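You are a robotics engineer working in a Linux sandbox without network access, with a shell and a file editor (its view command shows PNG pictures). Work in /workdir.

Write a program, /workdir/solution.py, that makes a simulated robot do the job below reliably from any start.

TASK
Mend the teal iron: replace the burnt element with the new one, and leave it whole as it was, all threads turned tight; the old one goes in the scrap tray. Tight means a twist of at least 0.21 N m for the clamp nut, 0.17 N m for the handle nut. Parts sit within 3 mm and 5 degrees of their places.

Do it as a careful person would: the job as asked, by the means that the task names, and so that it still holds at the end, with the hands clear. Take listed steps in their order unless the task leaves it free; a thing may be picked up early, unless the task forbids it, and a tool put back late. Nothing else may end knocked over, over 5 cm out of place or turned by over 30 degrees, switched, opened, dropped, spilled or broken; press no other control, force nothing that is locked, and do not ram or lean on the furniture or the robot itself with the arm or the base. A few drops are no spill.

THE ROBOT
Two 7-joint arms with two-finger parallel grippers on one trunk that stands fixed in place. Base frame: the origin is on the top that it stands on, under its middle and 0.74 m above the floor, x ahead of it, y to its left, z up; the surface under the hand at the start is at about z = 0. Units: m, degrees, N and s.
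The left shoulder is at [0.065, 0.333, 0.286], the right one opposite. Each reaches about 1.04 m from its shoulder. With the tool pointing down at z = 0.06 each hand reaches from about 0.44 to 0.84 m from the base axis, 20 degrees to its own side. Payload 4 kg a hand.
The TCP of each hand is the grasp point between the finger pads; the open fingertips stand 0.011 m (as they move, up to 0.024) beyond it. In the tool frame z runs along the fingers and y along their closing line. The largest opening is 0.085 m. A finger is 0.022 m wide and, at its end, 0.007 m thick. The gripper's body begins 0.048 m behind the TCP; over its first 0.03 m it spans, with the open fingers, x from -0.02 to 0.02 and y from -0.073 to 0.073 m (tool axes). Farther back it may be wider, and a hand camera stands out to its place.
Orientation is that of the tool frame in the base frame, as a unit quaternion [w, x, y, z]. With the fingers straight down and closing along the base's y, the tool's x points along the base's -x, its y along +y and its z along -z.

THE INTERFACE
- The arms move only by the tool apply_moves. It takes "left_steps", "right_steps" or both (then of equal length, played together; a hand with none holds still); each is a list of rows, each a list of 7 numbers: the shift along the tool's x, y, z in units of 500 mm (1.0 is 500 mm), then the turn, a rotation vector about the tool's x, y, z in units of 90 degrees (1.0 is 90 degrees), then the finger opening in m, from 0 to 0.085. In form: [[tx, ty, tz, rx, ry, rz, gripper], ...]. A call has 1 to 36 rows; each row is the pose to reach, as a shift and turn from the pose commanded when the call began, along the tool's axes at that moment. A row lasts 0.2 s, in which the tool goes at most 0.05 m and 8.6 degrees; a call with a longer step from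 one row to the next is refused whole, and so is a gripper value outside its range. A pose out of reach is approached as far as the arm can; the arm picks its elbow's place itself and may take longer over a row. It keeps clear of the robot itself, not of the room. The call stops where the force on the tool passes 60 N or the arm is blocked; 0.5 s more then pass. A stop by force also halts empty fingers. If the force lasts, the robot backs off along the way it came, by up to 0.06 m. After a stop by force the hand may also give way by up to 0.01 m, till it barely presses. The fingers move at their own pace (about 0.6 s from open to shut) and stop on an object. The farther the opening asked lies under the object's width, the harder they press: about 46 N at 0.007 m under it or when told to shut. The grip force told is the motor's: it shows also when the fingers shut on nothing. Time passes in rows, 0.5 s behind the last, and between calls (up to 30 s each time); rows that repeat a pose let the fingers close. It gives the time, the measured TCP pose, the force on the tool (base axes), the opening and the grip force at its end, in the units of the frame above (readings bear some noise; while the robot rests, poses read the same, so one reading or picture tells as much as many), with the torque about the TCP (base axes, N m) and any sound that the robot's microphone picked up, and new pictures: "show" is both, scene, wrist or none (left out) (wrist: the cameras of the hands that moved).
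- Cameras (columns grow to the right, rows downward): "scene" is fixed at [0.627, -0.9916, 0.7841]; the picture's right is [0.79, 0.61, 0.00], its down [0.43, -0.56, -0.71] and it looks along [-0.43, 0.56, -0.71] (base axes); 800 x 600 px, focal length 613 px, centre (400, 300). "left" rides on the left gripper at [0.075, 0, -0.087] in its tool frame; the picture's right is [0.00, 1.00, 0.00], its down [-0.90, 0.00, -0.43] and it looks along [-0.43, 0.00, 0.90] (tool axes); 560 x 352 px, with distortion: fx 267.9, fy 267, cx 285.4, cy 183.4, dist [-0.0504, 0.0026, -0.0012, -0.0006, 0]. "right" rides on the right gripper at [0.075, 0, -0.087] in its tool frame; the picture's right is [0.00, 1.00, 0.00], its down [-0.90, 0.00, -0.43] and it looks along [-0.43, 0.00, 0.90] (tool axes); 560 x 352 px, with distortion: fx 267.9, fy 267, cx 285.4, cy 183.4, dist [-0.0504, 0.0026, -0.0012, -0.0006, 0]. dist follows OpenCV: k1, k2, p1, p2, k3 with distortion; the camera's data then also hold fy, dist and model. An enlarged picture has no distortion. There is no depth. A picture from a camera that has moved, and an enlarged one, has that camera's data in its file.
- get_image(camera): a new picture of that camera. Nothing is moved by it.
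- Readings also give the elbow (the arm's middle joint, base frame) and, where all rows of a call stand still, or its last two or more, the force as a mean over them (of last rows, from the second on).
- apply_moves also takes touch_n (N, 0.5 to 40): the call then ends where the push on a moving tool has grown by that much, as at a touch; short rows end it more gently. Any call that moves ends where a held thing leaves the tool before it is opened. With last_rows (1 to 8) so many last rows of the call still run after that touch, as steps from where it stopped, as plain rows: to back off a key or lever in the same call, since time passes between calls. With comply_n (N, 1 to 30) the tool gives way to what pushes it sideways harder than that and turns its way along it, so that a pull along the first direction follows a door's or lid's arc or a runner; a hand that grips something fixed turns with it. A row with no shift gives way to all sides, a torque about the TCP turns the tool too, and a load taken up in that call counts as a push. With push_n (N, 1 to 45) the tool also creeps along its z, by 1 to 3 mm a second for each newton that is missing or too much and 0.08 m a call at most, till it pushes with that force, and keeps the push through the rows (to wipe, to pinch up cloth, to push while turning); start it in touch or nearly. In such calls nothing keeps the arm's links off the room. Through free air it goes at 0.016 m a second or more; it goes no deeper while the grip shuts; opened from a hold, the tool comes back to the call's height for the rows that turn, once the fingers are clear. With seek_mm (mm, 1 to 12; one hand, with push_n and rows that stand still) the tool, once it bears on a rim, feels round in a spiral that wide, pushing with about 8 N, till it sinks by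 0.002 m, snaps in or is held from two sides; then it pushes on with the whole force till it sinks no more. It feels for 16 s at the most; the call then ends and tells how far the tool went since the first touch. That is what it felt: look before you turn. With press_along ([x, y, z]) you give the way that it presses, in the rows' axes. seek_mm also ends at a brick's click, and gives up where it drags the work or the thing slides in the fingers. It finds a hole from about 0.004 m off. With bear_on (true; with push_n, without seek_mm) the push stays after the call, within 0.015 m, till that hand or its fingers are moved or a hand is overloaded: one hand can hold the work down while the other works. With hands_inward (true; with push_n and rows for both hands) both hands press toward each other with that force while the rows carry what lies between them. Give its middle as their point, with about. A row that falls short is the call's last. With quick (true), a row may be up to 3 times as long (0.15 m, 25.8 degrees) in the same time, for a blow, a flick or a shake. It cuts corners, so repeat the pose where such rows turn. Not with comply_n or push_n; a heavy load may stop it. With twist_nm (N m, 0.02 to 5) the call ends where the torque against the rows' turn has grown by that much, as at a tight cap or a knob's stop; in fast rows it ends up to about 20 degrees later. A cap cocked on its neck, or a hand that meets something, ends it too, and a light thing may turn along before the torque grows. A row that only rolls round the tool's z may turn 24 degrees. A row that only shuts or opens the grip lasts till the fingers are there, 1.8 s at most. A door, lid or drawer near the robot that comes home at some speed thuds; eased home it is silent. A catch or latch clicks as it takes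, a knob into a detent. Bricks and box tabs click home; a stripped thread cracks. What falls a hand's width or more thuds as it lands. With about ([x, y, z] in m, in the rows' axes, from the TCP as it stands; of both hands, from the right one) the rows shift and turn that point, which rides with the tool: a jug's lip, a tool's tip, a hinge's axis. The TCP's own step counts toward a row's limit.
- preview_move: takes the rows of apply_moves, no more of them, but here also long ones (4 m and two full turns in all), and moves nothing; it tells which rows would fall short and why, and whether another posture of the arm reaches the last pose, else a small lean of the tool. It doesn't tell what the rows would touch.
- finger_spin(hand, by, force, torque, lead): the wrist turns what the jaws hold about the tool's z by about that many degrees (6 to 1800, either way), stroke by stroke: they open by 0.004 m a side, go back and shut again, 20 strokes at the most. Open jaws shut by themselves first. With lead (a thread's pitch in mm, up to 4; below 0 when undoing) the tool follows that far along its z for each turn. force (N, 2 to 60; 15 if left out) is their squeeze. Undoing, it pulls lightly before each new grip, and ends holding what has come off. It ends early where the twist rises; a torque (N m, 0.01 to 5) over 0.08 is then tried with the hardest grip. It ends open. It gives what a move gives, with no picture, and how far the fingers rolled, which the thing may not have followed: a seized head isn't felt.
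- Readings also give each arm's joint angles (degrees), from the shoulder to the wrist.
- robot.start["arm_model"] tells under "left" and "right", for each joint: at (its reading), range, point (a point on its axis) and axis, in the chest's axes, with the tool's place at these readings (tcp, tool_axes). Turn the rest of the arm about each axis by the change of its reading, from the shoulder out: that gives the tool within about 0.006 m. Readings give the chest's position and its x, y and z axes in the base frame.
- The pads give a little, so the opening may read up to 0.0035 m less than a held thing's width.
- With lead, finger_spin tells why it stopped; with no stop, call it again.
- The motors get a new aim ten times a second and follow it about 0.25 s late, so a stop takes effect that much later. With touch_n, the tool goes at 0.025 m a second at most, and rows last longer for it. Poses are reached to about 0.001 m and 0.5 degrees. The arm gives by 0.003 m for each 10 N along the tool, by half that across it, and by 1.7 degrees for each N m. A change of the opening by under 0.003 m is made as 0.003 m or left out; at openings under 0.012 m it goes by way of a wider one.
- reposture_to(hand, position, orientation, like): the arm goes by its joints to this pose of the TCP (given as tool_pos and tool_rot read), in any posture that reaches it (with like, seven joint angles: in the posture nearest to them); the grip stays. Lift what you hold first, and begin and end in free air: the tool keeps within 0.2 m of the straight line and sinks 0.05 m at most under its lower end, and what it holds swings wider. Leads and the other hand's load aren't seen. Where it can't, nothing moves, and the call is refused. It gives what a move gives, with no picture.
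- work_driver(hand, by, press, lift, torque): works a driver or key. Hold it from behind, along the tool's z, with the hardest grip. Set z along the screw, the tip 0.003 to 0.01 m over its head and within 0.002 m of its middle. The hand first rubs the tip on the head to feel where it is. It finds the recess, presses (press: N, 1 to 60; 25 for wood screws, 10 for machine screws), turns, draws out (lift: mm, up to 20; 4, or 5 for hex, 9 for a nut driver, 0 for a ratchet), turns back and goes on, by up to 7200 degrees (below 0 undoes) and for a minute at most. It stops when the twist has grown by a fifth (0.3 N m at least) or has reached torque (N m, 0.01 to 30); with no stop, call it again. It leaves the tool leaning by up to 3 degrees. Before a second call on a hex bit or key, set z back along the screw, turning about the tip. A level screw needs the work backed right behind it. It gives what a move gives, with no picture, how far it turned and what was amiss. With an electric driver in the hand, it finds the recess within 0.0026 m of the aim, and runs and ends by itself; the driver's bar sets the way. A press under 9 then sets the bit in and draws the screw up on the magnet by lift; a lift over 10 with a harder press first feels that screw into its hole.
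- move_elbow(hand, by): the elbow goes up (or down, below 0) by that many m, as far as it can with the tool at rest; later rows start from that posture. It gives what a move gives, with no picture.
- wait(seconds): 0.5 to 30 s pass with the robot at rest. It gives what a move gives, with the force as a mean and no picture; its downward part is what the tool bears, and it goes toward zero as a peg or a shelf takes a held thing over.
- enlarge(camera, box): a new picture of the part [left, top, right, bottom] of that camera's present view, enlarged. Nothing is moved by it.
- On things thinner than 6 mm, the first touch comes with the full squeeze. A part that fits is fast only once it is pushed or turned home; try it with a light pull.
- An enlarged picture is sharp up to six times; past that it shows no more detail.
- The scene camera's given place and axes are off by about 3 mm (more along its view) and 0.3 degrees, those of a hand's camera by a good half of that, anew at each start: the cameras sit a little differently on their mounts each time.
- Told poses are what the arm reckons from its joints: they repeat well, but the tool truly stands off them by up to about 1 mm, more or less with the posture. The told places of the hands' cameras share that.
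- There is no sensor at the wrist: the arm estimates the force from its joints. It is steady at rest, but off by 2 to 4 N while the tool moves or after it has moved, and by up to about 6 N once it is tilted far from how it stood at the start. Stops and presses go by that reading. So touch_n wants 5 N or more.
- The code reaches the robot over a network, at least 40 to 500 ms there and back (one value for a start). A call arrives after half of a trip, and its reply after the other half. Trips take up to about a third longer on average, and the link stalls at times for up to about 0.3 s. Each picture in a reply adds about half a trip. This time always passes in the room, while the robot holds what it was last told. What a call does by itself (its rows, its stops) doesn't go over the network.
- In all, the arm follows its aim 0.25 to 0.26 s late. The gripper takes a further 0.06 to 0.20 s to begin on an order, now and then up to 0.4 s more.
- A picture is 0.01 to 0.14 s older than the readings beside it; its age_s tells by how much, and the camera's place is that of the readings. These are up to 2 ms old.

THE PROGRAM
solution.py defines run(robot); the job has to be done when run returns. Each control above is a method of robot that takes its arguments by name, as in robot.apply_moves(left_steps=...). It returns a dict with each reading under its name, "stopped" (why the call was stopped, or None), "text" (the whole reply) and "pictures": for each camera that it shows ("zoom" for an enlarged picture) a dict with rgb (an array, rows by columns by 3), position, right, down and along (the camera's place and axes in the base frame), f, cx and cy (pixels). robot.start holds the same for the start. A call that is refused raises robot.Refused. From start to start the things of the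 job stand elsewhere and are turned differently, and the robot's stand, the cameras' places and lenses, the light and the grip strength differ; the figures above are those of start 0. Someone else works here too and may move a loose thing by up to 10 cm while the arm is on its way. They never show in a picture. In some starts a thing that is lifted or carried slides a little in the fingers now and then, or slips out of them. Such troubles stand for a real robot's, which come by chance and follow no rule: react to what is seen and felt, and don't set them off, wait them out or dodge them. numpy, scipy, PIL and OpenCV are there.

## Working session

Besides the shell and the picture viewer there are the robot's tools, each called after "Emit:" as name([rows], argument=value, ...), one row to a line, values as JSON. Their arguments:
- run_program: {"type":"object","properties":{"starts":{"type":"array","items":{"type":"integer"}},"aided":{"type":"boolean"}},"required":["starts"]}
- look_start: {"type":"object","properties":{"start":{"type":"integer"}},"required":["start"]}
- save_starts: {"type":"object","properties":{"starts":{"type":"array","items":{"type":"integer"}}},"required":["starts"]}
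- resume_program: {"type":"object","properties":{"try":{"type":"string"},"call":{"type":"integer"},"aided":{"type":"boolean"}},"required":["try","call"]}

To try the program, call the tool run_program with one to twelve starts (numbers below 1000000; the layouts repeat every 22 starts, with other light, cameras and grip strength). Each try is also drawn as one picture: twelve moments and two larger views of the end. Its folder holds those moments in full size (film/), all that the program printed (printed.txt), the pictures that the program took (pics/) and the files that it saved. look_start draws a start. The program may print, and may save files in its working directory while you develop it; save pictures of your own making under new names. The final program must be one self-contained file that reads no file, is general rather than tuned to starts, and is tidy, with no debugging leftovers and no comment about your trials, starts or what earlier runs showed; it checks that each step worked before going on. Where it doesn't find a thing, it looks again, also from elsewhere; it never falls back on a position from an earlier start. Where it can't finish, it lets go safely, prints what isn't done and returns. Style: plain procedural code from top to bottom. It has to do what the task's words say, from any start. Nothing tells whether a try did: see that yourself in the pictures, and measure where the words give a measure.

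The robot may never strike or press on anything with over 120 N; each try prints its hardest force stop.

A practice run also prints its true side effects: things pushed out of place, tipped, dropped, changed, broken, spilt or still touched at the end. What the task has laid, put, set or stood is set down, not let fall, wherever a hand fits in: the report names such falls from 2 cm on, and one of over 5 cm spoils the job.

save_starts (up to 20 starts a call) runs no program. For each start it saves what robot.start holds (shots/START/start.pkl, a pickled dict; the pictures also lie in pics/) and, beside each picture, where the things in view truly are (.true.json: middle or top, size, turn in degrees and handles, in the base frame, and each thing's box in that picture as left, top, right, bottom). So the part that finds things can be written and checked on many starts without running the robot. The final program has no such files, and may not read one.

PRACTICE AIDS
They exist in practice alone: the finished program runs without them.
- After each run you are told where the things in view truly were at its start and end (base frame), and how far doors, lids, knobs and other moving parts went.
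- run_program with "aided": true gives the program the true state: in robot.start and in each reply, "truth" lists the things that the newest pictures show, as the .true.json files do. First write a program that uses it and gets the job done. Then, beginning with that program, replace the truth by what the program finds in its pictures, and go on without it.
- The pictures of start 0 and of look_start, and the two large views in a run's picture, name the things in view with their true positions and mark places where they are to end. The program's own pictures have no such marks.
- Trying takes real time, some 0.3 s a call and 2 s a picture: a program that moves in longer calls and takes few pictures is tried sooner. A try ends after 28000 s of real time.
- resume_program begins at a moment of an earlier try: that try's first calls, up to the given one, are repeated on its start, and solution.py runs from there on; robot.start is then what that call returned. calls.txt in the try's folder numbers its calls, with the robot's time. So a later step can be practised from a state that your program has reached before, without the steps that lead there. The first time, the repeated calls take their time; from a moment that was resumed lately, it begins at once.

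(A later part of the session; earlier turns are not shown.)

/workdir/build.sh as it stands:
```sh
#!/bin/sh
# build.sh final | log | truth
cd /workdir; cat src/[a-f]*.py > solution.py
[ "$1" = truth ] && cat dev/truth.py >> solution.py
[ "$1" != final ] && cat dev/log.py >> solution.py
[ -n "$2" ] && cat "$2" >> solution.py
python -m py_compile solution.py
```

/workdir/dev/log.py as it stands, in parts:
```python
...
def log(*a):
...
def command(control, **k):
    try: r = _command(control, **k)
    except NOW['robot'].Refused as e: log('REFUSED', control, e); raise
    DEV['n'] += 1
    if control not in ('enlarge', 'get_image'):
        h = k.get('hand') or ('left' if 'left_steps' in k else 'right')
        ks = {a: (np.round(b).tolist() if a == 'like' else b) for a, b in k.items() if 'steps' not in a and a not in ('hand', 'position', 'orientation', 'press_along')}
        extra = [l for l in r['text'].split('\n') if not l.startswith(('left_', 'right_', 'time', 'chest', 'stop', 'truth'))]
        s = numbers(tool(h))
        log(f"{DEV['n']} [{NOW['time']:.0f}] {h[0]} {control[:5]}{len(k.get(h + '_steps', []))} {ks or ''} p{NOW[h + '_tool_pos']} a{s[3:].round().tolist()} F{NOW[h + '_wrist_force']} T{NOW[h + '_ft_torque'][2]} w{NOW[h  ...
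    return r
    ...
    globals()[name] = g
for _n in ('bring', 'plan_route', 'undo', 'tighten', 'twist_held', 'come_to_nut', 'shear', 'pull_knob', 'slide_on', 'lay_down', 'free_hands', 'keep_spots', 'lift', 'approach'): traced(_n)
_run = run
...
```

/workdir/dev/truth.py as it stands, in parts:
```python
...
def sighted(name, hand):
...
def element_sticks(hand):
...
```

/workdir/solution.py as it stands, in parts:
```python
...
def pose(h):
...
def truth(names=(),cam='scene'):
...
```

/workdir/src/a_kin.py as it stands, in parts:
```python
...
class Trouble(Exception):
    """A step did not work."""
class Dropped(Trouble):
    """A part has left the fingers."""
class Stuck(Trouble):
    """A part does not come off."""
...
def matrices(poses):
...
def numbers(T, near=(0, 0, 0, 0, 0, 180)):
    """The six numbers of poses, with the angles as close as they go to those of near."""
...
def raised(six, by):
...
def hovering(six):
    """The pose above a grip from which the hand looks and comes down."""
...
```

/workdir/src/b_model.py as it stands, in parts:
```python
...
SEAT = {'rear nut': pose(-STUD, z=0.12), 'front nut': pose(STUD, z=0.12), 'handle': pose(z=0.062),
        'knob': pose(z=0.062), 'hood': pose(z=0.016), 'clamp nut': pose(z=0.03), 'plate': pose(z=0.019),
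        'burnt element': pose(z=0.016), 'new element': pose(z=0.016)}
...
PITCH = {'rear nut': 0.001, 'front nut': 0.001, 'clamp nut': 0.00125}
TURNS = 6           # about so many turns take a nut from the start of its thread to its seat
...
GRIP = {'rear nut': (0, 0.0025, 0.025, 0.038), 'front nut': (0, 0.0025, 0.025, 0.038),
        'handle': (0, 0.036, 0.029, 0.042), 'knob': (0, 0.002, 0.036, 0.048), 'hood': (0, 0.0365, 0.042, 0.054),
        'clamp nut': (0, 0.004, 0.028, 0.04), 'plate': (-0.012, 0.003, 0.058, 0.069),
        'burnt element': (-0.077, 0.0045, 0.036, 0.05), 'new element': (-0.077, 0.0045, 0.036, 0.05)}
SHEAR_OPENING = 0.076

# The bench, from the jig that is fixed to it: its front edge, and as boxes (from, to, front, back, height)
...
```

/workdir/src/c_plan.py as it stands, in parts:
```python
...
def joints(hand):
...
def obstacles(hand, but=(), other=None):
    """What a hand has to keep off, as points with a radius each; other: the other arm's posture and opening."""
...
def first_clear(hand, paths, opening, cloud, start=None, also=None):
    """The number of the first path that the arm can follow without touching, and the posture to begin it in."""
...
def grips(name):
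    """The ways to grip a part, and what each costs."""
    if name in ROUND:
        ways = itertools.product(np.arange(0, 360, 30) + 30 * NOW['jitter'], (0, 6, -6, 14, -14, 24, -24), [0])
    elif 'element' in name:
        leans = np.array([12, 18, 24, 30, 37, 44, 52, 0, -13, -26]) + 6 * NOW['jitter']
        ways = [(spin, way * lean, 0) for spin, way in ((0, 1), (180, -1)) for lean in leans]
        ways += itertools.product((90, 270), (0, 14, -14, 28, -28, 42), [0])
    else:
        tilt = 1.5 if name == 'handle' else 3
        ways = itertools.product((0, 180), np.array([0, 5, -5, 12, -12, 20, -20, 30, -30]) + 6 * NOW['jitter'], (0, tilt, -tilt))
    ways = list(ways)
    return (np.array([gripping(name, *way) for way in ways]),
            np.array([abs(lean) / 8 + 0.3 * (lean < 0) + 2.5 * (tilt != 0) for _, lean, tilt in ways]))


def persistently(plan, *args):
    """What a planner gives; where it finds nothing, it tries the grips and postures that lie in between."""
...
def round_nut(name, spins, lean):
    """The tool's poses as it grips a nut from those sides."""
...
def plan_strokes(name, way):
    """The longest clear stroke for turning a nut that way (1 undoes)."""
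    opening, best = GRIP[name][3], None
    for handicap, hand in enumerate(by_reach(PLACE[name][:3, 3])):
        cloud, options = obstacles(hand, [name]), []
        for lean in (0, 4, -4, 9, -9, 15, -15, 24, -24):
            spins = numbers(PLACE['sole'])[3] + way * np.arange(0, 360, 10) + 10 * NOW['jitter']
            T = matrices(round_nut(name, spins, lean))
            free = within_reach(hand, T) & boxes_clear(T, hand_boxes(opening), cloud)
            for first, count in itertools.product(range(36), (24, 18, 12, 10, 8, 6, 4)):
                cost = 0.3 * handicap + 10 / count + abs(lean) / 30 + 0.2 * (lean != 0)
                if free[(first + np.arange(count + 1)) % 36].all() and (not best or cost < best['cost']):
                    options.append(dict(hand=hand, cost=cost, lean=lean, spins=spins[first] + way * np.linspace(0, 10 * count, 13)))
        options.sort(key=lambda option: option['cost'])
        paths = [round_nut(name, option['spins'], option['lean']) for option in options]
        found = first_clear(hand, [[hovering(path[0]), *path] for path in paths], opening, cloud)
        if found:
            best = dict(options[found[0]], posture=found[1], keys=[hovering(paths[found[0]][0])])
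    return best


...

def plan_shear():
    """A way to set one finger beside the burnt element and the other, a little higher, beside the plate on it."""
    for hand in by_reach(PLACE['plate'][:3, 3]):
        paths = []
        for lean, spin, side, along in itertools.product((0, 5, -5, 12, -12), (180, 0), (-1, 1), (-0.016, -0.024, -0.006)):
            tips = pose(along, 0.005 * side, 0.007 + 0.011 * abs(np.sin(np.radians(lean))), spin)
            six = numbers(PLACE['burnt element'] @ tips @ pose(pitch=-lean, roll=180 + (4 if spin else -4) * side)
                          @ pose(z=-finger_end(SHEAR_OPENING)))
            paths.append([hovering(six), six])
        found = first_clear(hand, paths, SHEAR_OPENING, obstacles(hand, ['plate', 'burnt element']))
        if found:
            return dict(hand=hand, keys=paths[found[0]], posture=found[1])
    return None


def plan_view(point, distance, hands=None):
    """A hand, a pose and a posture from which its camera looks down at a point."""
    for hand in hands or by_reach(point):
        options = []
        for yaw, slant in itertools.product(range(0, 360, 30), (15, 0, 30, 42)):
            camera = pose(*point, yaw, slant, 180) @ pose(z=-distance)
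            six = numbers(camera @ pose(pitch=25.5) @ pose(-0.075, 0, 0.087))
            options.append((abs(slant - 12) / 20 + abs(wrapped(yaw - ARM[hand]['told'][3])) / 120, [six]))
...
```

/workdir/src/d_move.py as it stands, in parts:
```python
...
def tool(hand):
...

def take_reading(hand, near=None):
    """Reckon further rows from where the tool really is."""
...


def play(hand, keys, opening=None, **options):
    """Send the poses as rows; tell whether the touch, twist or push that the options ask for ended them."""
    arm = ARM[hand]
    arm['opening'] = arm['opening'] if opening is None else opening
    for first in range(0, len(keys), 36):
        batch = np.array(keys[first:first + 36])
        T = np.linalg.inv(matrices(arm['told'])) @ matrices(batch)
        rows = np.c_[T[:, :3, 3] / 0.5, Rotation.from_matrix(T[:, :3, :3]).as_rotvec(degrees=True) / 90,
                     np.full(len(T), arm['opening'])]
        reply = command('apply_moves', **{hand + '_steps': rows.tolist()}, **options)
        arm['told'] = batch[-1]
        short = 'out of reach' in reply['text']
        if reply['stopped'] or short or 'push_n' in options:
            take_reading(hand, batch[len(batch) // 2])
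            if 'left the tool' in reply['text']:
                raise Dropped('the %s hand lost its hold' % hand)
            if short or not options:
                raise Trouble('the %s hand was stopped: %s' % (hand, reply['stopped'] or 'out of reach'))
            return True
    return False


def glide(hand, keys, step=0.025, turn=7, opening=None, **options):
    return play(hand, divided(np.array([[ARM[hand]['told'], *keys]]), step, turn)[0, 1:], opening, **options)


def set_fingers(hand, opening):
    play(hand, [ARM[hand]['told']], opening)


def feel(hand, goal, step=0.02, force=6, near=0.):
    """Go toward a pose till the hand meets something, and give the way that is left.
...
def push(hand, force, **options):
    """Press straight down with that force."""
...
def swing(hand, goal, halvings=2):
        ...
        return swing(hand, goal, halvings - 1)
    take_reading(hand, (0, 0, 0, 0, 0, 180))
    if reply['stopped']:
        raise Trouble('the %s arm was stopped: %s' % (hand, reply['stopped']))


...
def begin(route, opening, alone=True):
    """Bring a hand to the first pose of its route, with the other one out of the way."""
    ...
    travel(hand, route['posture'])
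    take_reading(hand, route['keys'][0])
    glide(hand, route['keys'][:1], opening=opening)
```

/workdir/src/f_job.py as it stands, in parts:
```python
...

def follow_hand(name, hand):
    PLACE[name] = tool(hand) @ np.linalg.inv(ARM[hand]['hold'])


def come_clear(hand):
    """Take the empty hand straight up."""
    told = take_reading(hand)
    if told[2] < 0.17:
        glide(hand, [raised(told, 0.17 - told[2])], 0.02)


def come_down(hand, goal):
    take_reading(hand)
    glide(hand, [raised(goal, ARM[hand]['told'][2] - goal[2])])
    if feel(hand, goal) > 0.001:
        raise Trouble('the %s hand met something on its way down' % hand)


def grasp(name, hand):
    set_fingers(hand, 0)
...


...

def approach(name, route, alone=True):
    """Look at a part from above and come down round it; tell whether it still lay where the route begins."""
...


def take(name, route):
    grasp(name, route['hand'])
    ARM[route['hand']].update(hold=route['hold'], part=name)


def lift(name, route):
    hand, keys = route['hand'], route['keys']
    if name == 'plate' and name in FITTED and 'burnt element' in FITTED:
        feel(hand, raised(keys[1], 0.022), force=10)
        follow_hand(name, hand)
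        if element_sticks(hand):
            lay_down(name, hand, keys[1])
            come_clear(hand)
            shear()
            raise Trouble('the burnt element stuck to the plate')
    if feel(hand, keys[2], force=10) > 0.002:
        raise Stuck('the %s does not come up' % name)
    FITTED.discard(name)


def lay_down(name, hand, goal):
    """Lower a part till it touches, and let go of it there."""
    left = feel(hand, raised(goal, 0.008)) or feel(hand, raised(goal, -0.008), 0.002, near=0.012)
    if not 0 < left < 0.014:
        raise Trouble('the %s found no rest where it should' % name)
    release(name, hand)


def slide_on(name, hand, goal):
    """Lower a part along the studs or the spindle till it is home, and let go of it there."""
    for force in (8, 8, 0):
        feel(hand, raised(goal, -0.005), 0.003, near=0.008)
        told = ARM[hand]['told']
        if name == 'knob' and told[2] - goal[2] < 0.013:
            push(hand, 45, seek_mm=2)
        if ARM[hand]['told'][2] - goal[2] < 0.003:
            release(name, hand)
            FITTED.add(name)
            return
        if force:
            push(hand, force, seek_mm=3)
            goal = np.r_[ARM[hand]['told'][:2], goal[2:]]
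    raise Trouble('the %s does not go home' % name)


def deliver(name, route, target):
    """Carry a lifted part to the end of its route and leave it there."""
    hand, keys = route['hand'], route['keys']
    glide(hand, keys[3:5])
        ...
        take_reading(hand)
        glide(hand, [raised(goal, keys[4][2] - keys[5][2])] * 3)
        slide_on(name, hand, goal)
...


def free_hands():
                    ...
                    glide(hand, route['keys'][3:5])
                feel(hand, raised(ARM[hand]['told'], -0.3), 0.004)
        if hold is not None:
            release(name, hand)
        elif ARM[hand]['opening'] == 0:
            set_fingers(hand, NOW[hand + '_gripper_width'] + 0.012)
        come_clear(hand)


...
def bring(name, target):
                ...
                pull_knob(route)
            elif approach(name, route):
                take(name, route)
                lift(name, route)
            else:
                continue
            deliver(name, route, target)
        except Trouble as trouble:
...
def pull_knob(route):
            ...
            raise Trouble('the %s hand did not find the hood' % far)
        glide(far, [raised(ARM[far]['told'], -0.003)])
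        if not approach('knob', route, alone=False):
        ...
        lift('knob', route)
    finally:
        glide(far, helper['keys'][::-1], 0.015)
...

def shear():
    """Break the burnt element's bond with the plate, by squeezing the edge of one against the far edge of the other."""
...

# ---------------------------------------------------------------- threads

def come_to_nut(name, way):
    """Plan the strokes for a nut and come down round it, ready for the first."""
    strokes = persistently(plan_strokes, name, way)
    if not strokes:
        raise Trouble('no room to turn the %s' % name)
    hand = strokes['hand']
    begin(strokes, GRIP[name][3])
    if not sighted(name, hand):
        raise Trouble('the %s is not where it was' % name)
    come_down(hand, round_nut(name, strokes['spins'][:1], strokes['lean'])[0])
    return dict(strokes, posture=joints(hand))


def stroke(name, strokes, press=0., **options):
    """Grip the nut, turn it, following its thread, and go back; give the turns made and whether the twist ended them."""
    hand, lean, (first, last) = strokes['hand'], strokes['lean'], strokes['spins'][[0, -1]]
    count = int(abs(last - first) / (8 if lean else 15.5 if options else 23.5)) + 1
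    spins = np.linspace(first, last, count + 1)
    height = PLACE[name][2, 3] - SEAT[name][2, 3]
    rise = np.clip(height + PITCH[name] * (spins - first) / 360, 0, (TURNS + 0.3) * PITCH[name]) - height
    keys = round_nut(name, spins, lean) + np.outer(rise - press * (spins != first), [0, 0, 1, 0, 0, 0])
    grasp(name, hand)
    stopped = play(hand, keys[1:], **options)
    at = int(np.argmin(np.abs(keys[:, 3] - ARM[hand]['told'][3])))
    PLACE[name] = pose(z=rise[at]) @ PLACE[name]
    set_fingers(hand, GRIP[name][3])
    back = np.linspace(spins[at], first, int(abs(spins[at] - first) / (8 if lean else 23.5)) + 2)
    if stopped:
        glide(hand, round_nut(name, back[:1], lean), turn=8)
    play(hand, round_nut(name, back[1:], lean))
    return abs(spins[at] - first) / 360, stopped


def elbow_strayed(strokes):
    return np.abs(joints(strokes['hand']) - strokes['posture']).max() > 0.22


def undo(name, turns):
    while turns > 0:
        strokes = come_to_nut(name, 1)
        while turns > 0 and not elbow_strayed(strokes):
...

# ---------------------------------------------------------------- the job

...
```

```bash
cd /workdir; python - <<'E'
import re
def sub(path, old, new, count=1):
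    s=open(path).read(); assert old in s, (path, old[:60]); open(path,'w').write(s.replace(old,new,count))
def cut(path, start, end, new=''):
    s=open(path).read(); a=s.index(start); b=s.index(end,a); open(path,'w').write(s[:a]+new+s[b:])
B,C,D,F='src/b_model.py','src/c_plan.py','src/d_move.py','src/f_job.py'
sub(B,"SHEAR_OPENING = 0.076\n","")
cut(C,"def plan_shear","def plan_view")
sub(C,"(24, 18, 12, 10, 8, 6, 4)","(14, 12, 10, 8, 6, 4)")
sub(C,"""            np.array([abs(lean) / 8 + 0.3 * (lean < 0) + 2.5 * (tilt != 0) for _, lean, tilt in ways]))""",
"""            np.array([abs(lean) / 8 + 0.3 * (lean < 0) + 2.5 * (tilt != 0) + 5 * ('element' in name and spin % 180 != 0)
                      for spin, lean, tilt in ways]))""")
cut(D,"def take_reading","def glide",'''def play(hand, keys, opening=None, **options):
    """Send the poses as rows; tell whether the touch, twist or push that the options ask for ended them."""
    arm = ARM[hand]
    openings = np.broadcast_to(arm['opening'] if opening is None else opening, len(keys))
    for first in range(0, len(keys), 36):
        batch, before = np.array(keys[first:first + 36]), arm['told']
        T = np.linalg.inv(matrices(before)) @ matrices(batch)
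        rows = np.c_[T[:, :3, 3] / 0.5, Rotation.from_matrix(T[:, :3, :3]).as_rotvec(degrees=True) / 90,
                     openings[first:first + 36]]
        reply = command('apply_moves', **{hand + '_steps': rows.tolist()}, **options)
        short = 'out of reach' in reply['text']
        arm.update(told=batch[-1], opening=rows[-1, 6])
        if "row's line" in reply['text']:
            line = np.linspace(np.r_[[before], batch[:-1]], batch, 100, axis=1).reshape(-1, 6)
            arm['told'] = line[np.argmin(np.linalg.norm(line[:, :3] - NOW[hand + '_tool_pos'], axis=1))]
        elif reply['stopped'] or short or 'push_n' in options:
            arm['told'] = numbers(tool(hand), batch[len(batch) // 2])
        empty = NOW[hand + '_gripper_width'] < 0.008 or NOW[hand + '_grasp_force'] < 12
        if arm['hold'] is not None and (empty or 'left the tool' in reply['text']):
            follow_hand(hand)
            arm['hold'] = None
            raise Dropped('the %s has slipped out of the fingers' % arm['part'])
        if short or reply['stopped'] and not options:
            raise Trouble('the %s hand was stopped: %s' % (hand, reply['stopped'] or 'out of reach'))
        if reply['stopped']:
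            return True
    return False


''')
sub(D,"def play(","""def follow_hand(hand):
    PLACE[ARM[hand]['part']] = tool(hand) @ np.linalg.inv(ARM[hand]['hold'])


def play(""")
sub(D,"""    take_reading(hand, (0, 0, 0, 0, 0, 180))
""","""    ARM[hand]['told'] = numbers(tool(hand) if reply['stopped'] else T)
""")
sub(D,"    take_reading(hand, route['keys'][0])\n","    ARM[hand]['told'] = numbers(matrices(ARM[hand]['told']), route['keys'][0])\n")
cut(F,"def follow_hand","def come_clear")
cut(F,"def come_clear","def grasp",'''def come_clear(hand):
    """Take the empty hand straight up."""
    told = ARM[hand]['told']
    if told[2] < 0.2:
        glide(hand, [raised(told, max(0.17 - told[2], min(0.06, 0.2 - told[2])))], 0.02)


def come_down(hand, goal):
    glide(hand, [raised(goal, ARM[hand]['told'][2] - goal[2])])
    if feel(hand, goal) > 0.001:
        raise Trouble('the %s hand met something on its way down' % hand)


''')
cut(F,"def grasp","def approach",'''def check_grip(name, hand):
    widths = (GRIP[name][2], 0.016) if 'element' in name else (GRIP[name][2],)
    if min(abs(NOW[hand + '_gripper_width'] - width) for width in widths) > 0.004:
        raise Trouble('the fingers did not close on the %s' % name)


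def grasp(name, hand):
    set_fingers(hand, 0)
    check_grip(name, hand)


def release(name, hand):
    follow_hand(hand)
    ARM[hand]['hold'] = None
    set_fingers(hand, GRIP[name][3])


''')
cut(F,"def take(","def lay_down",'''def take(name, route):
    grasp(name, route['hand'])
    ARM[route['hand']].update(hold=route['hold'], part=name)


def lift(name, route):
    if feel(route['hand'], route['keys'][2], force=10) > 0.002:
        raise Stuck('the %s does not come up' % name)
    FITTED.discard(name)


def part_plate(route):
    """Take the plate off the burnt element, which clings to it unless the fingertips bear on it."""
    hand, keys = route['hand'], route['keys']
    feel(hand, raised(keys[1], -0.009), 0.002, 5, near=0.009)
    take('plate', route)
    lower = tool(hand)[2, 3] - keys[1][2]
    keys[:] = raised(keys, lower)
    ARM[hand]['hold'] = route['hold'] = pose(z=lower) @ route['hold']
    glide(hand, [raised(keys[1], 0.022)])
    if element_sticks(hand):
        lay_down('plate', hand, keys[1])
        raise Trouble('the burnt element clings to the plate')
    lift('plate', route)


''')
cut(F,"def slide_on","def deliver",'''def slide_on(name, hand, goal):
    """Lower a part along the studs or the spindle till it is home, and let go of it there."""
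    for seek in (2, 4, 0):
        feel(hand, raised(goal, -0.005), 0.003, near=0.008)
        if name == 'knob' and ARM[hand]['told'][2] - goal[2] < 0.006:
            push(hand, 45)
            home = 'snap' in NOW['text'] or ARM[hand]['told'][2] - goal[2] < 0.0005
        else:
            home = ARM[hand]['told'][2] - goal[2] < 0.003
        if home:
            release(name, hand)
            FITTED.add(name)
            return
        if seek:
            push(hand, 8, seek_mm=seek)
            goal = np.r_[ARM[hand]['told'][:2], goal[2:]]
    raise Trouble('the %s does not go home' % name)


''')
sub(F,"    follow_hand(name, hand)\n    fitting","    follow_hand(hand)\n    fitting")
sub(F,"        take_reading(hand)\n        glide(hand, [raised(goal, keys[4]","        glide(hand, [raised(goal, keys[4]")
sub(F,"""        take_reading(hand)
        if hold is not None and NOW[hand + '_gripper_width'] > 0.008:
            follow_hand(name, hand)
""","""        if hold is not None:
            follow_hand(hand)
""")
sub(F,"""                feel(hand, raised(ARM[hand]['told'], -0.3), 0.004)
        if hold is not None:
            release(name, hand)
        elif ARM[hand]['opening'] == 0:
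            set_fingers(hand, NOW[hand + '_gripper_width'] + 0.012)
""","""                feel(hand, raised(ARM[hand]['told'], -0.3), 0.004)
            release(name, hand)
        elif ARM[hand]['opening'] == 0:
            set_fingers(hand, min(WIDE, NOW[hand + '_gripper_width'] + 0.012))
""")
sub(F,"""            elif approach(name, route):
                take(name, route)
                lift(name, route)
            else:
                continue
""","""            elif not approach(name, route):
                continue
            elif name == 'plate' and 'burnt element' in FITTED and name in FITTED:
                part_plate(route)
            else:
                take(name, route)
                lift(name, route)
""")
cut(F,"        glide(far, [raised(ARM[far]['told'], -0.003)])","    finally:",'''        push(far, 45, bear_on=True)
        if not approach('knob', route, alone=False):
            raise Trouble('the knob is not where it was')
        take('knob', route)
        for force in (36, 8):
            if not glide(hand, [raised(route['keys'][1], 0.035)], 0.002, touch_n=force):
                break
        lift('knob', route)
''')
cut(F,"def shear","# ---------------------------------------------------------------- threads")
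cut(F,"def come_to_nut","# ---------------------------------------------------------------- the job",'''def come_to_nut(name, way):
    """Plan the strokes for a nut, and grip it ready for the first."""
    strokes = persistently(plan_strokes, name, way)
    if not strokes:
        raise Trouble('no room to turn the %s' % name)
    hand = strokes['hand']
    begin(strokes, GRIP[name][3])
    if not sighted(name, hand):
        raise Trouble('the %s is not where it was' % name)
    come_down(hand, round_nut(name, strokes['spins'][:1], strokes['lean'])[0])
    grasp(name, hand)
    return strokes


def leave_nut(name, hand):
    set_fingers(hand, GRIP[name][3])
    glide(hand, [hovering(ARM[hand]['told'])], 0.02)
    sighted('sole', hand)


def regrip(name, strokes):
    """Let go of the nut, roll back to where the strokes begin, and grip it again."""
    hand, lean, first = strokes['hand'], strokes['lean'], strokes['spins'][0]
    told = ARM[hand]['told']
    way_back = np.linspace(told[3], first, int(abs(told[3] - first) / (8 if lean else 23.5)) + 2)
    back = list(round_nut(name, way_back, lean))
    play(hand, [told, *back, back[-1]], [GRIP[name][3]] * (len(back) + 1) + [0])
    check_grip(name, hand)


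def stroke(name, strokes, press=0., **options):
    """Turn the gripped nut, following its thread; give the turns made and whether the twist ended them."""
    hand, lean, (first, last) = strokes['hand'], strokes['lean'], strokes['spins'][[0, -1]]
    spins = np.linspace(first, last, int(abs(last - first) / (8 if lean else 15.5 if options else 23.5)) + 2)
    height = PLACE[name][2, 3] - SEAT[name][2, 3]
    rise = np.clip(height + PITCH[name] * (spins - first) / 360, 0, (TURNS + 0.3) * PITCH[name]) - height
    keys = round_nut(name, spins, lean) + np.outer(rise - press * (spins != first), [0, 0, 1, 0, 0, 0])
    stopped = play(hand, keys[1:], **options)
    at = int(np.argmin(np.abs(spins - ARM[hand]['told'][3])))
    PLACE[name] = pose(z=rise[at]) @ PLACE[name]
    regrip(name, strokes)
    return abs(spins[at] - first) / 360, stopped


def room_for_stroke(name, strokes):
    """Whether the arm, whose elbow wanders from stroke to stroke, can make one more."""
    hand = strokes['hand']
    path = round_nut(name, np.r_[strokes['spins'], strokes['spins'][-2::-1]], strokes['lean'])
    return (abs(joints(hand)[2]) < 1.2
            and first_clear(hand, [path], GRIP[name][3], obstacles(hand, [name]), joints(hand)) is not None)


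def undo(name, turns):
    while turns > 0:
        strokes = come_to_nut(name, 1)
        turns -= stroke(name, strokes)[0]
        while turns > 0 and room_for_stroke(name, strokes):
            turns -= stroke(name, strokes)[0]
        leave_nut(name, strokes['hand'])


def twist_held(name, strokes):
    """Turn a seated nut on in small steps, and give the twist that it bears."""
    hand, first = strokes['hand'], strokes['spins'][0]
    held = []
    for key in round_nut(name, first - np.arange(3, 16, 3), strokes['lean']):
        play(hand, [key, key])
        held.append(NOW[hand + '_ft_torque'][2])
    set_fingers(hand, GRIP[name][3])
    free = command('wait', seconds=1)[hand + '_ft_torque'][2]
    regrip(name, strokes)
    return np.mean(held[1:]) - free


def tighten(name):
    turns = 0
    while turns < 2 * TURNS:
        strokes, room = come_to_nut(name, -1), True
        while turns < 2 * TURNS and room:
            made, stopped = stroke(name, strokes, 0.0008 * (turns < 1.2), twist_nm=0.3)
            turns += max(made, 0.1)
            if (stopped or turns > TURNS + 1.5) and twist_held(name, strokes) > 0.26:
                leave_nut(name, strokes['hand'])
                if turns < TURNS - 1.5:
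                    raise Trouble('the %s binds before it is seated' % name)
                PLACE[name] = pose(*PLACE[name][:2, 3], SEAT[name][2, 3])
                return
            room = room_for_stroke(name, strokes)
        leave_nut(name, strokes['hand'])
    raise Trouble('the %s does not get tight' % name)


''')
sub('dev/truth.py',"    follow_hand(name, hand)\n","    follow_hand(hand)\n")
sub('dev/log.py',"'shear', ","'part_plate', ")
sub('dev/log.py',"""extra = [l for l in r['text'].split('\\n') if not l.startswith(('left_', 'right_', 'time', 'chest', 'stop', 'truth'))]""","""extra = [l for l in r['text'].split('\\n') if not l.startswith(('left_', 'right_', 'time', 'chest', 'stop', 'truth', 'left joints', 'right joints'))]""")
sub('dev/log.py',"{(r['stopped'] or '')[:130]}","{(r['stopped'] or '').replace('the force on the tool changed by as much as was asked', 'TOUCH').split('; the commanded')[0][11:130]}")
E
grep -n "take_reading\|numbers(round_nut\|def round_nut" -A0 src/*.py; sed -n '/^def round_nut/,/^def plan_strokes/p' src/c_plan.py; ./build.sh truth; python -m pyflakes solution.py 2>/dev/null | head
```

```text
src/c_plan.py:357:def round_nut(name, spins, lean):
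def round_nut(name, spins, lean):
    """The tool's poses as it grips a nut from those sides."""
    turns = np.outer(spins, [0, 0, 0, 1, 0, 0])
    return numbers(pose(*PLACE[name][:3, 3]) @ matrices(turns) @ gripping(name, 0, lean), turns + [0, 0, 0, 0, 0, 180])


def plan_strokes(name, way):
```

```bash
cd /workdir; python - <<'E'
s=open('src/f_job.py').read()
s=s.replace("""    if told[2] < 0.2:
        glide(hand, [raised(told, max(0.17 - told[2], min(0.06, 0.2 - told[2])))], 0.02)""","""    if told[2] < 0.165:
        glide(hand, [hovering(told)], 0.02)""")
s=s.replace("""    glide(hand, [hovering(ARM[hand]['told'])], 0.02)
    sighted('sole', hand)""","""    come_clear(hand)
    sighted('sole', hand)""")
open('src/f_job.py','w').write(s)
E
./build.sh truth
```

```text
(no output)
```

Emit:
run_program(starts=[12,3], aided=true)

```text
start 12: the program ran to its end; ended at 681 s after 197 calls; force stops 0; side effects: none; picture: runs/032_start12/film.png
truly, at the start (base frame, m): new element middle [0.206, -0.036, 0.012], turned -150.0 degrees; iron hood middle [0.2, -0.288, 0.039], turned 90.0 degrees; iron handle middle [0.2, -0.292, 0.091], turned 90.0 degrees; heat knob middle [0.2, -0.292, 0.069], turned 90.0 degrees; handle nut middle [0.2, -0.349, 0.127], turned 90.0 degrees; handle nut middle [0.2, -0.235, 0.127], turned 90.0 degrees; scrap tray top [0.178, -0.506, 0.004], turned 73.0 degrees; cockerel latch middle [0.29, -0.69, 0.037], turned 90.0 degrees; scrap tray middle [0.178, -0.506, 0.011], turned 73.0 degrees; hinge pin middle [0.291, -0.77, 0.012], turned 90.0 degrees
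truly, at the end (base frame, m): new element middle [0.206, -0.036, 0.012], turned -150.0 degrees; iron hood middle [0.185, -0.258, 0.044], turned 80.0 degrees; iron handle middle [0.311, -0.142, 0.029], turned 90.0 degrees; heat knob middle [0.193, -0.242, 0.074], turned 105.0 degrees; handle nut middle [0.321, -0.402, 0.007], turned 101.0 degrees; scrap tray top [0.178, -0.506, 0.004], turned 73.0 degrees; soleplate middle [0.187, -0.252, 0.075], turned 80.0 degrees; scrap tray middle [0.178, -0.506, 0.011], turned 73.0 degrees; reel pin middle [0.155, 0.065, 0.044], turned -90.0 degrees; leaflet middle [-0.153, -0.363, 0.133], turned 96.0 degrees; brass nut middle [0.19, -0.68, 0.007], turned -90.0 degrees; grip pillar middle [0.12, -0.68, 0.023], turned -90.0 degrees; cockerel latch middle [0.29, -0.69, 0.037], turned 90.0 degrees; reel pin middle [0.155, 0.115, 0.044], turned -90.0 degrees; yellow reel middle [0.225, 0.13, 0.021], turned -90.0 degrees; blue reel middle [0.3, 0.13, 0.021], turned -90.0 degrees
the right hand was stopped: stopped in row 4 (right hand): the held thing left the tool; the commanded pose is now the measured one
Stopped, as the knob has slipped out of the fingers. Not done: take the knob off; take the hood off; take the clamp nut off; take the plate off; scrap the burnt element; fit the new element; fit the plate; fit the clamp nut; fit the hood; fit the knob; fit the handle; fit the front nut; fit the rear nut.

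start 3: the program ran to its end; ended at 1204 s after 524 calls; force stops 0; side effects: none; picture: runs/032_start3/film.png
truly, at the start (base frame, m): new element middle [0.363, -0.026, 0.012], turned -77.0 degrees; iron hood middle [0.487, -0.274, 0.039], turned 135.0 degrees; iron handle middle [0.489, -0.277, 0.091], turned 135.0 degrees; heat knob middle [0.489, -0.277, 0.069], turned 135.0 degrees; handle nut middle [0.53, -0.317, 0.127], turned 135.0 degrees; handle nut middle [0.449, -0.237, 0.127], turned 135.0 degrees; scrap tray top [0.682, -0.426, 0.004], turned 145.0 degrees; leaflet middle [0.383, -0.53, 0.133], turned 144.0 degrees; soleplate middle [0.481, -0.269, 0.07], turned 135.0 degrees; blue reel middle [0.262, 0.092, 0.021], turned -45.0 degrees; scrap tray middle [0.682, -0.426, 0.011], turned 145.0 degrees; reel pin middle [0.205, -0.056, 0.044], turned -45.0 degrees; grip pillar middle [0.707, -0.608, 0.023], turned -45.0 degrees; yellow reel middle [0.209, 0.039, 0.021], turned -45.0 degrees; wooden grip middle [0.672, -0.693, 0.012], turned 135.0 degrees; reel pin middle [0.17, -0.021, 0.044], turned -45.0 degrees
truly, at the end (base frame, m): new element middle [0.489, -0.274, 0.028], turned 134.0 degrees; iron hood middle [0.488, -0.274, 0.039], turned 134.0 degrees; iron handle middle [0.388, -0.328, 0.018], turned 135.0 degrees; heat knob middle [0.49, -0.277, 0.071], turned 122.0 degrees; handle nut middle [0.667, -0.27, 0.007], turned 136.0 degrees; handle nut middle [0.532, -0.461, 0.007], turned 144.0 degrees; burnt element middle [0.683, -0.425, 0.016], turned 55.0 degrees; scrap tray top [0.682, -0.426, 0.004], turned 145.0 degrees; leaflet middle [0.383, -0.53, 0.133], turned 144.0 degrees; soleplate middle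 [0.482, -0.269, 0.07], turned 134.0 degrees; reel pin middle [0.205, -0.056, 0.044], turned -45.0 degrees; reel pin middle [0.17, -0.021, 0.044], turned -45.0 degrees; scrap tray middle [0.682, -0.426, 0.011], turned 145.0 degrees
the handle has slipped out of the fingers
 = f(*a, **k)
  File "solution.py", line 1068, in bring
    locate(name)
    ~~~~~~^^^^^^
  File "solution.py", line 1277, in locate
    accept(name, T, t)
    ~~~~~~^^^^^^^^^^^^
  File "solution.py", line 1258, in accept
    if t.get('tilt', 0) > 12: log('>> TUMBLED', name, t); raise SystemError('tumbled ' + name + str(t))
                                                          ^^^^^^^^^^^^^^^^^^^^^^^^^^^^^^^^^^^^^^^^^^^^^
SystemError: tumbled handle{'name': 'iron handle', 'centre': [0.388, -0.328, 0.018], 'size': [0.148, 0.029, 0.058], 'yaw': 135.0, 'tilt': 81, 'foot_top_z': [0.0, 0.037]}
```

```bash
cd /workdir; awk '/bring knob bench/{p=1} p' runs/032_start12/log.txt | cut -c1-220 | head -50; echo; grep "##.*\(bring\|undo\|tighten\|come_to\)\|>>" runs/032_start3/log.txt | cut -c1-110 | paste - - | cut -c1-200
```

```text
## [617] bring knob bench
## [617] plan_route knob bench
   -> 0.8s {'keys': [[0.2, -0.292, 0.087, 90.0, 0.0, 180.0], [0.24, -0.112, 0.025, 0.0, 0.0, 180.0]], 'cost': -1.032}
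## [617] pull_knob
176 [628] l repos0 {'like': [-10.0, 0.0, 0.0, 55.0, 0.0, 100.0, 0.0]} p[0.4429, 0.3965, 0.6064] a[10.0, -25.0, 180.0] F[-0.3, 0.4, 0.6] T-0.24 w0.042 q[-1, 0, 9, 55, 0, 100, 0]  
177 [632] r repos0 {'like': [-65.0, 27.0, -0.0, 128.0, -19.0, 68.0, -11.0]} p[0.1996, -0.403, 0.1541] a[-90.0, 45.0, 180.0] F[0.6, -1.0, 0.0] T0.09 w0.0385 q[-63, 27, 2, 128, -20, 68, -10]  
178 [634] r apply1  p[0.1999, -0.4032, 0.1549] a[-90.0, 45.0, 180.0] F[0.4, -0.8, -0.5] T0.0 w0.0245 q[-63, 27, 2, 128, -20, 68, -10]  
179 [636] r apply7  p[0.2002, -0.3391, 0.0909] a[-90.0, 45.0, 180.0] F[-0.8, 0.2, -0.1] T-0.02 w0.0245 q[-61, 37, -3, 140, -29, 47, -4]  
180 [638] r apply6 {'touch_n': 6} p[0.2002, -0.3397, 0.0866] a[-90.0, 45.0, 180.0] F[0.4, -0.4, 1.2] T0.09 w0.0245 q[-61, 38, -3, 140, -29, 46, -3] row 4 (right hand): TOUCH 
181 [641] r apply5 {'push_n': 45, 'bear_on': True} p[0.1994, -0.3385, 0.0864] a[-90.0, 46.0, 180.0] F[0.6, -6.5, 44.3] T0.15 w0.014 q[-61, 39, -3, 140, -29, 47, -3]  
## [641] approach knob
182 [651] l repos0 {'like': [77.0, 52.0, 0.0, 51.0, 0.0, 78.0, -167.0]} p[0.1996, -0.2922, 0.1704] a[90.0, 0.0, 180.0] F[0.5, -1.3, 0.8] T-0.02 w0.042 q[78, 52, 1, 51, 0, 78, -167]  
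183 [652] l apply1  p[0.1998, -0.2921, 0.1703] a[90.0, 0.0, 180.0] F[-0.3, -0.9, 1.1] T-0.05 w0.0479 q[78, 52, 1, 51, 0, 77, -167]  
   truth knob [0.201, -0.291, 0.069] 90.0 0 off [1. 1. 0.]
185 [654] l apply1  p[0.2013, -0.2909, 0.1703] a[90.0, 0.0, 180.0] F[0.0, -1.4, 0.6] T-0.01 w0.0479 q[77, 51, 1, 51, 0, 77, -167]  
186 [658] l apply5 {'touch_n': 6} p[0.2014, -0.2912, 0.0872] a[90.0, 0.0, 180.0] F[-0.9, -1.4, 1.0] T0.05 w0.0479 q[78, 56, 1, 58, -1, 66, -166]  
187 [660] l apply1  p[0.2, -0.291, 0.0878] a[90.0, 0.0, 180.0] F[-2.3, -0.5, 2.8] T-0.02 w0.036 q[78, 56, 1, 58, -1, 66, -166]  
188 [664] l apply18 {'touch_n': 36} p[0.1993, -0.2898, 0.0878] a[90.0, -1.0, 180.0] F[0.5, -20.1, -22.0] T0.01 w0.036 q[78, 56, 1, 56, -1, 68, -166]  
## [664] lift knob
189 [666] l apply3 {'touch_n': 10} p[0.2005, -0.289, 0.0866] a[90.0, -1.0, 180.0] F[-0.4, -1.2, -1.3] T0.06 w0.0357 q[78, 56, 2, 57, -2, 68, -166] row 1 (left hand): TOUCH ['heard: pop']
190 [669] l apply3 {'touch_n': 10} p[0.2011, -0.291, 0.1382] a[90.0, 0.0, 180.0] F[0.4, -0.5, -0.2] T-0.15 w0.0357 q[78, 53, 2, 54, -2, 73, -166]  
191 [670] r apply8  p[0.2001, -0.3629, 0.0992] a[-90.0, 44.0, 180.0] F[0.4, 1.5, -2.2] T0.0 w0.0224 q[-61, 34, 0, 137, -26, 51, -5] row 4 (right hand): the held thing left the tool 
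>> PRINT the right hand was stopped: stopped in row 4 (right hand): the held thing left the tool; the commanded pose is now the measured one
## [670] free_hands
192 [672] l apply1 {'touch_n': 10} p[0.2011, -0.2911, 0.138] a[90.0, 0.0, 180.0] F[0.4, -0.5, -0.2] T-0.15 w0.0357 q[78, 53, 2, 54, -2, 73, -166]  
193 [675] l apply14  p[0.214, -0.2201, 0.1504] a[29.0, 4.0, 175.0] F[-5.2, 4.1, 4.8] T-0.06 w0.0371 q[65, 40, -14, 80, 7, 55, -108] row 10 (left hand): the held thing left the tool 
>> PRINT Stopped, as the knob has slipped out of the fingers. Not done: take the knob off; take the hood off; take the clamp nut off; take the plate off; scrap the burnt element; fit the new element; fit the plate; fit t
## [675] free_hands
194 [677] l apply1  p[0.2103, -0.2196, 0.1499] a[29.0, 4.0, 175.0] F[-1.8, 0.0, 0.8] T-0.14 w0.0493 q[65, 40, -14, 80, 7, 54, -108]  
195 [679] l apply4  p[0.2191, -0.2203, 0.2082] a[30.0, 4.0, 174.0] F[0.1, -0.9, -0.1] T-0.22 w0.0493 q[65, 36, -14, 76, 6, 62, -108]  
196 [681] r apply4  p[0.1984, -0.3545, 0.1776] a[-91.0, 45.0, 179.0] F[0.5, 0.2, -1.9] T-0.02 w0.0224 q[-60, 21, 1, 134, -22, 68, -13]  

## [50] undo rear nut 7	## [50] come_to_nut rear nut 1
## [185] bring rear nut bench	>> held rear nut slide [-1.4 -0.3  0.5] tilt 0 yaw 1 w 0.0248
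## [224] undo front nut 7	## [224] come_to_nut front nut 1
## [365] bring front nut bench	>> held front nut slide [-0.7 -0.3 -0.1] tilt 0 yaw 9 w 0.0248
## [390] bring handle bench	>> held handle slide [-0.5 -0.1 -0. ] tilt 0 yaw 0 w 0.0288
## [428] bring knob bench	>> held knob slide [ 0.6  0.4 -0. ] tilt 1 yaw 1 w 0.036
## [488] bring hood bench	>> held hood slide [-0.2  0.2 -0.1] tilt 0 yaw 0 w 0.042
## [521] undo clamp nut 7	## [521] come_to_nut clamp nut 1
## [666] bring clamp nut bench	>> held clamp nut slide [ 0.  -0.1  0.4] tilt 0 yaw 134 w 0.0272
## [702] bring plate bench	>> stick {'name': 'burnt element', 'centre': [0.488, -0.275, 0.028], 'size': [0.175, 0.081, 0.023], 'yaw': 135
>> held plate slide [-0.5  0.2  0.2] tilt 0 yaw 0 w 0.058	## [744] bring burnt element tray
>> held burnt element slide [1.1 0.2 0.5] tilt 1 yaw 0 w 0.036	## [789] bring new element iron
>> held new element slide [ 0.4  0.1 -0.3] tilt 0 yaw 0 w 0.036	## [830] bring plate iron
>> held plate slide [ 0.8 -0.3  0.7] tilt 0 yaw 0 w 0.058	## [866] bring clamp nut iron
>> held clamp nut slide [ 0.8 -0.1  0.3] tilt 0 yaw 134 w 0.0272	## [894] tighten clamp nut
## [894] come_to_nut clamp nut -1	## [1030] come_to_nut clamp nut -1
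## [1118] bring hood iron	>> held hood slide [-1.1  0.3 -0.5] tilt 0 yaw 0 w 0.042
## [1155] bring knob iron	>> held knob slide [ 0.   0.2 -1.1] tilt 0 yaw -11 w 0.0356
## [1184] bring handle iron	>> PRINT the handle has slipped out of the fingers
>> TUMBLED handle {'name': 'iron handle', 'centre': [0.388, -0.328, 0.018], 'size': [0.148, 0.029, 0.058], 'ya	    if t.get('tilt', 0) > 12: log('>> TUMBLED', name, t); raise SystemError('tumbled ' + 
```

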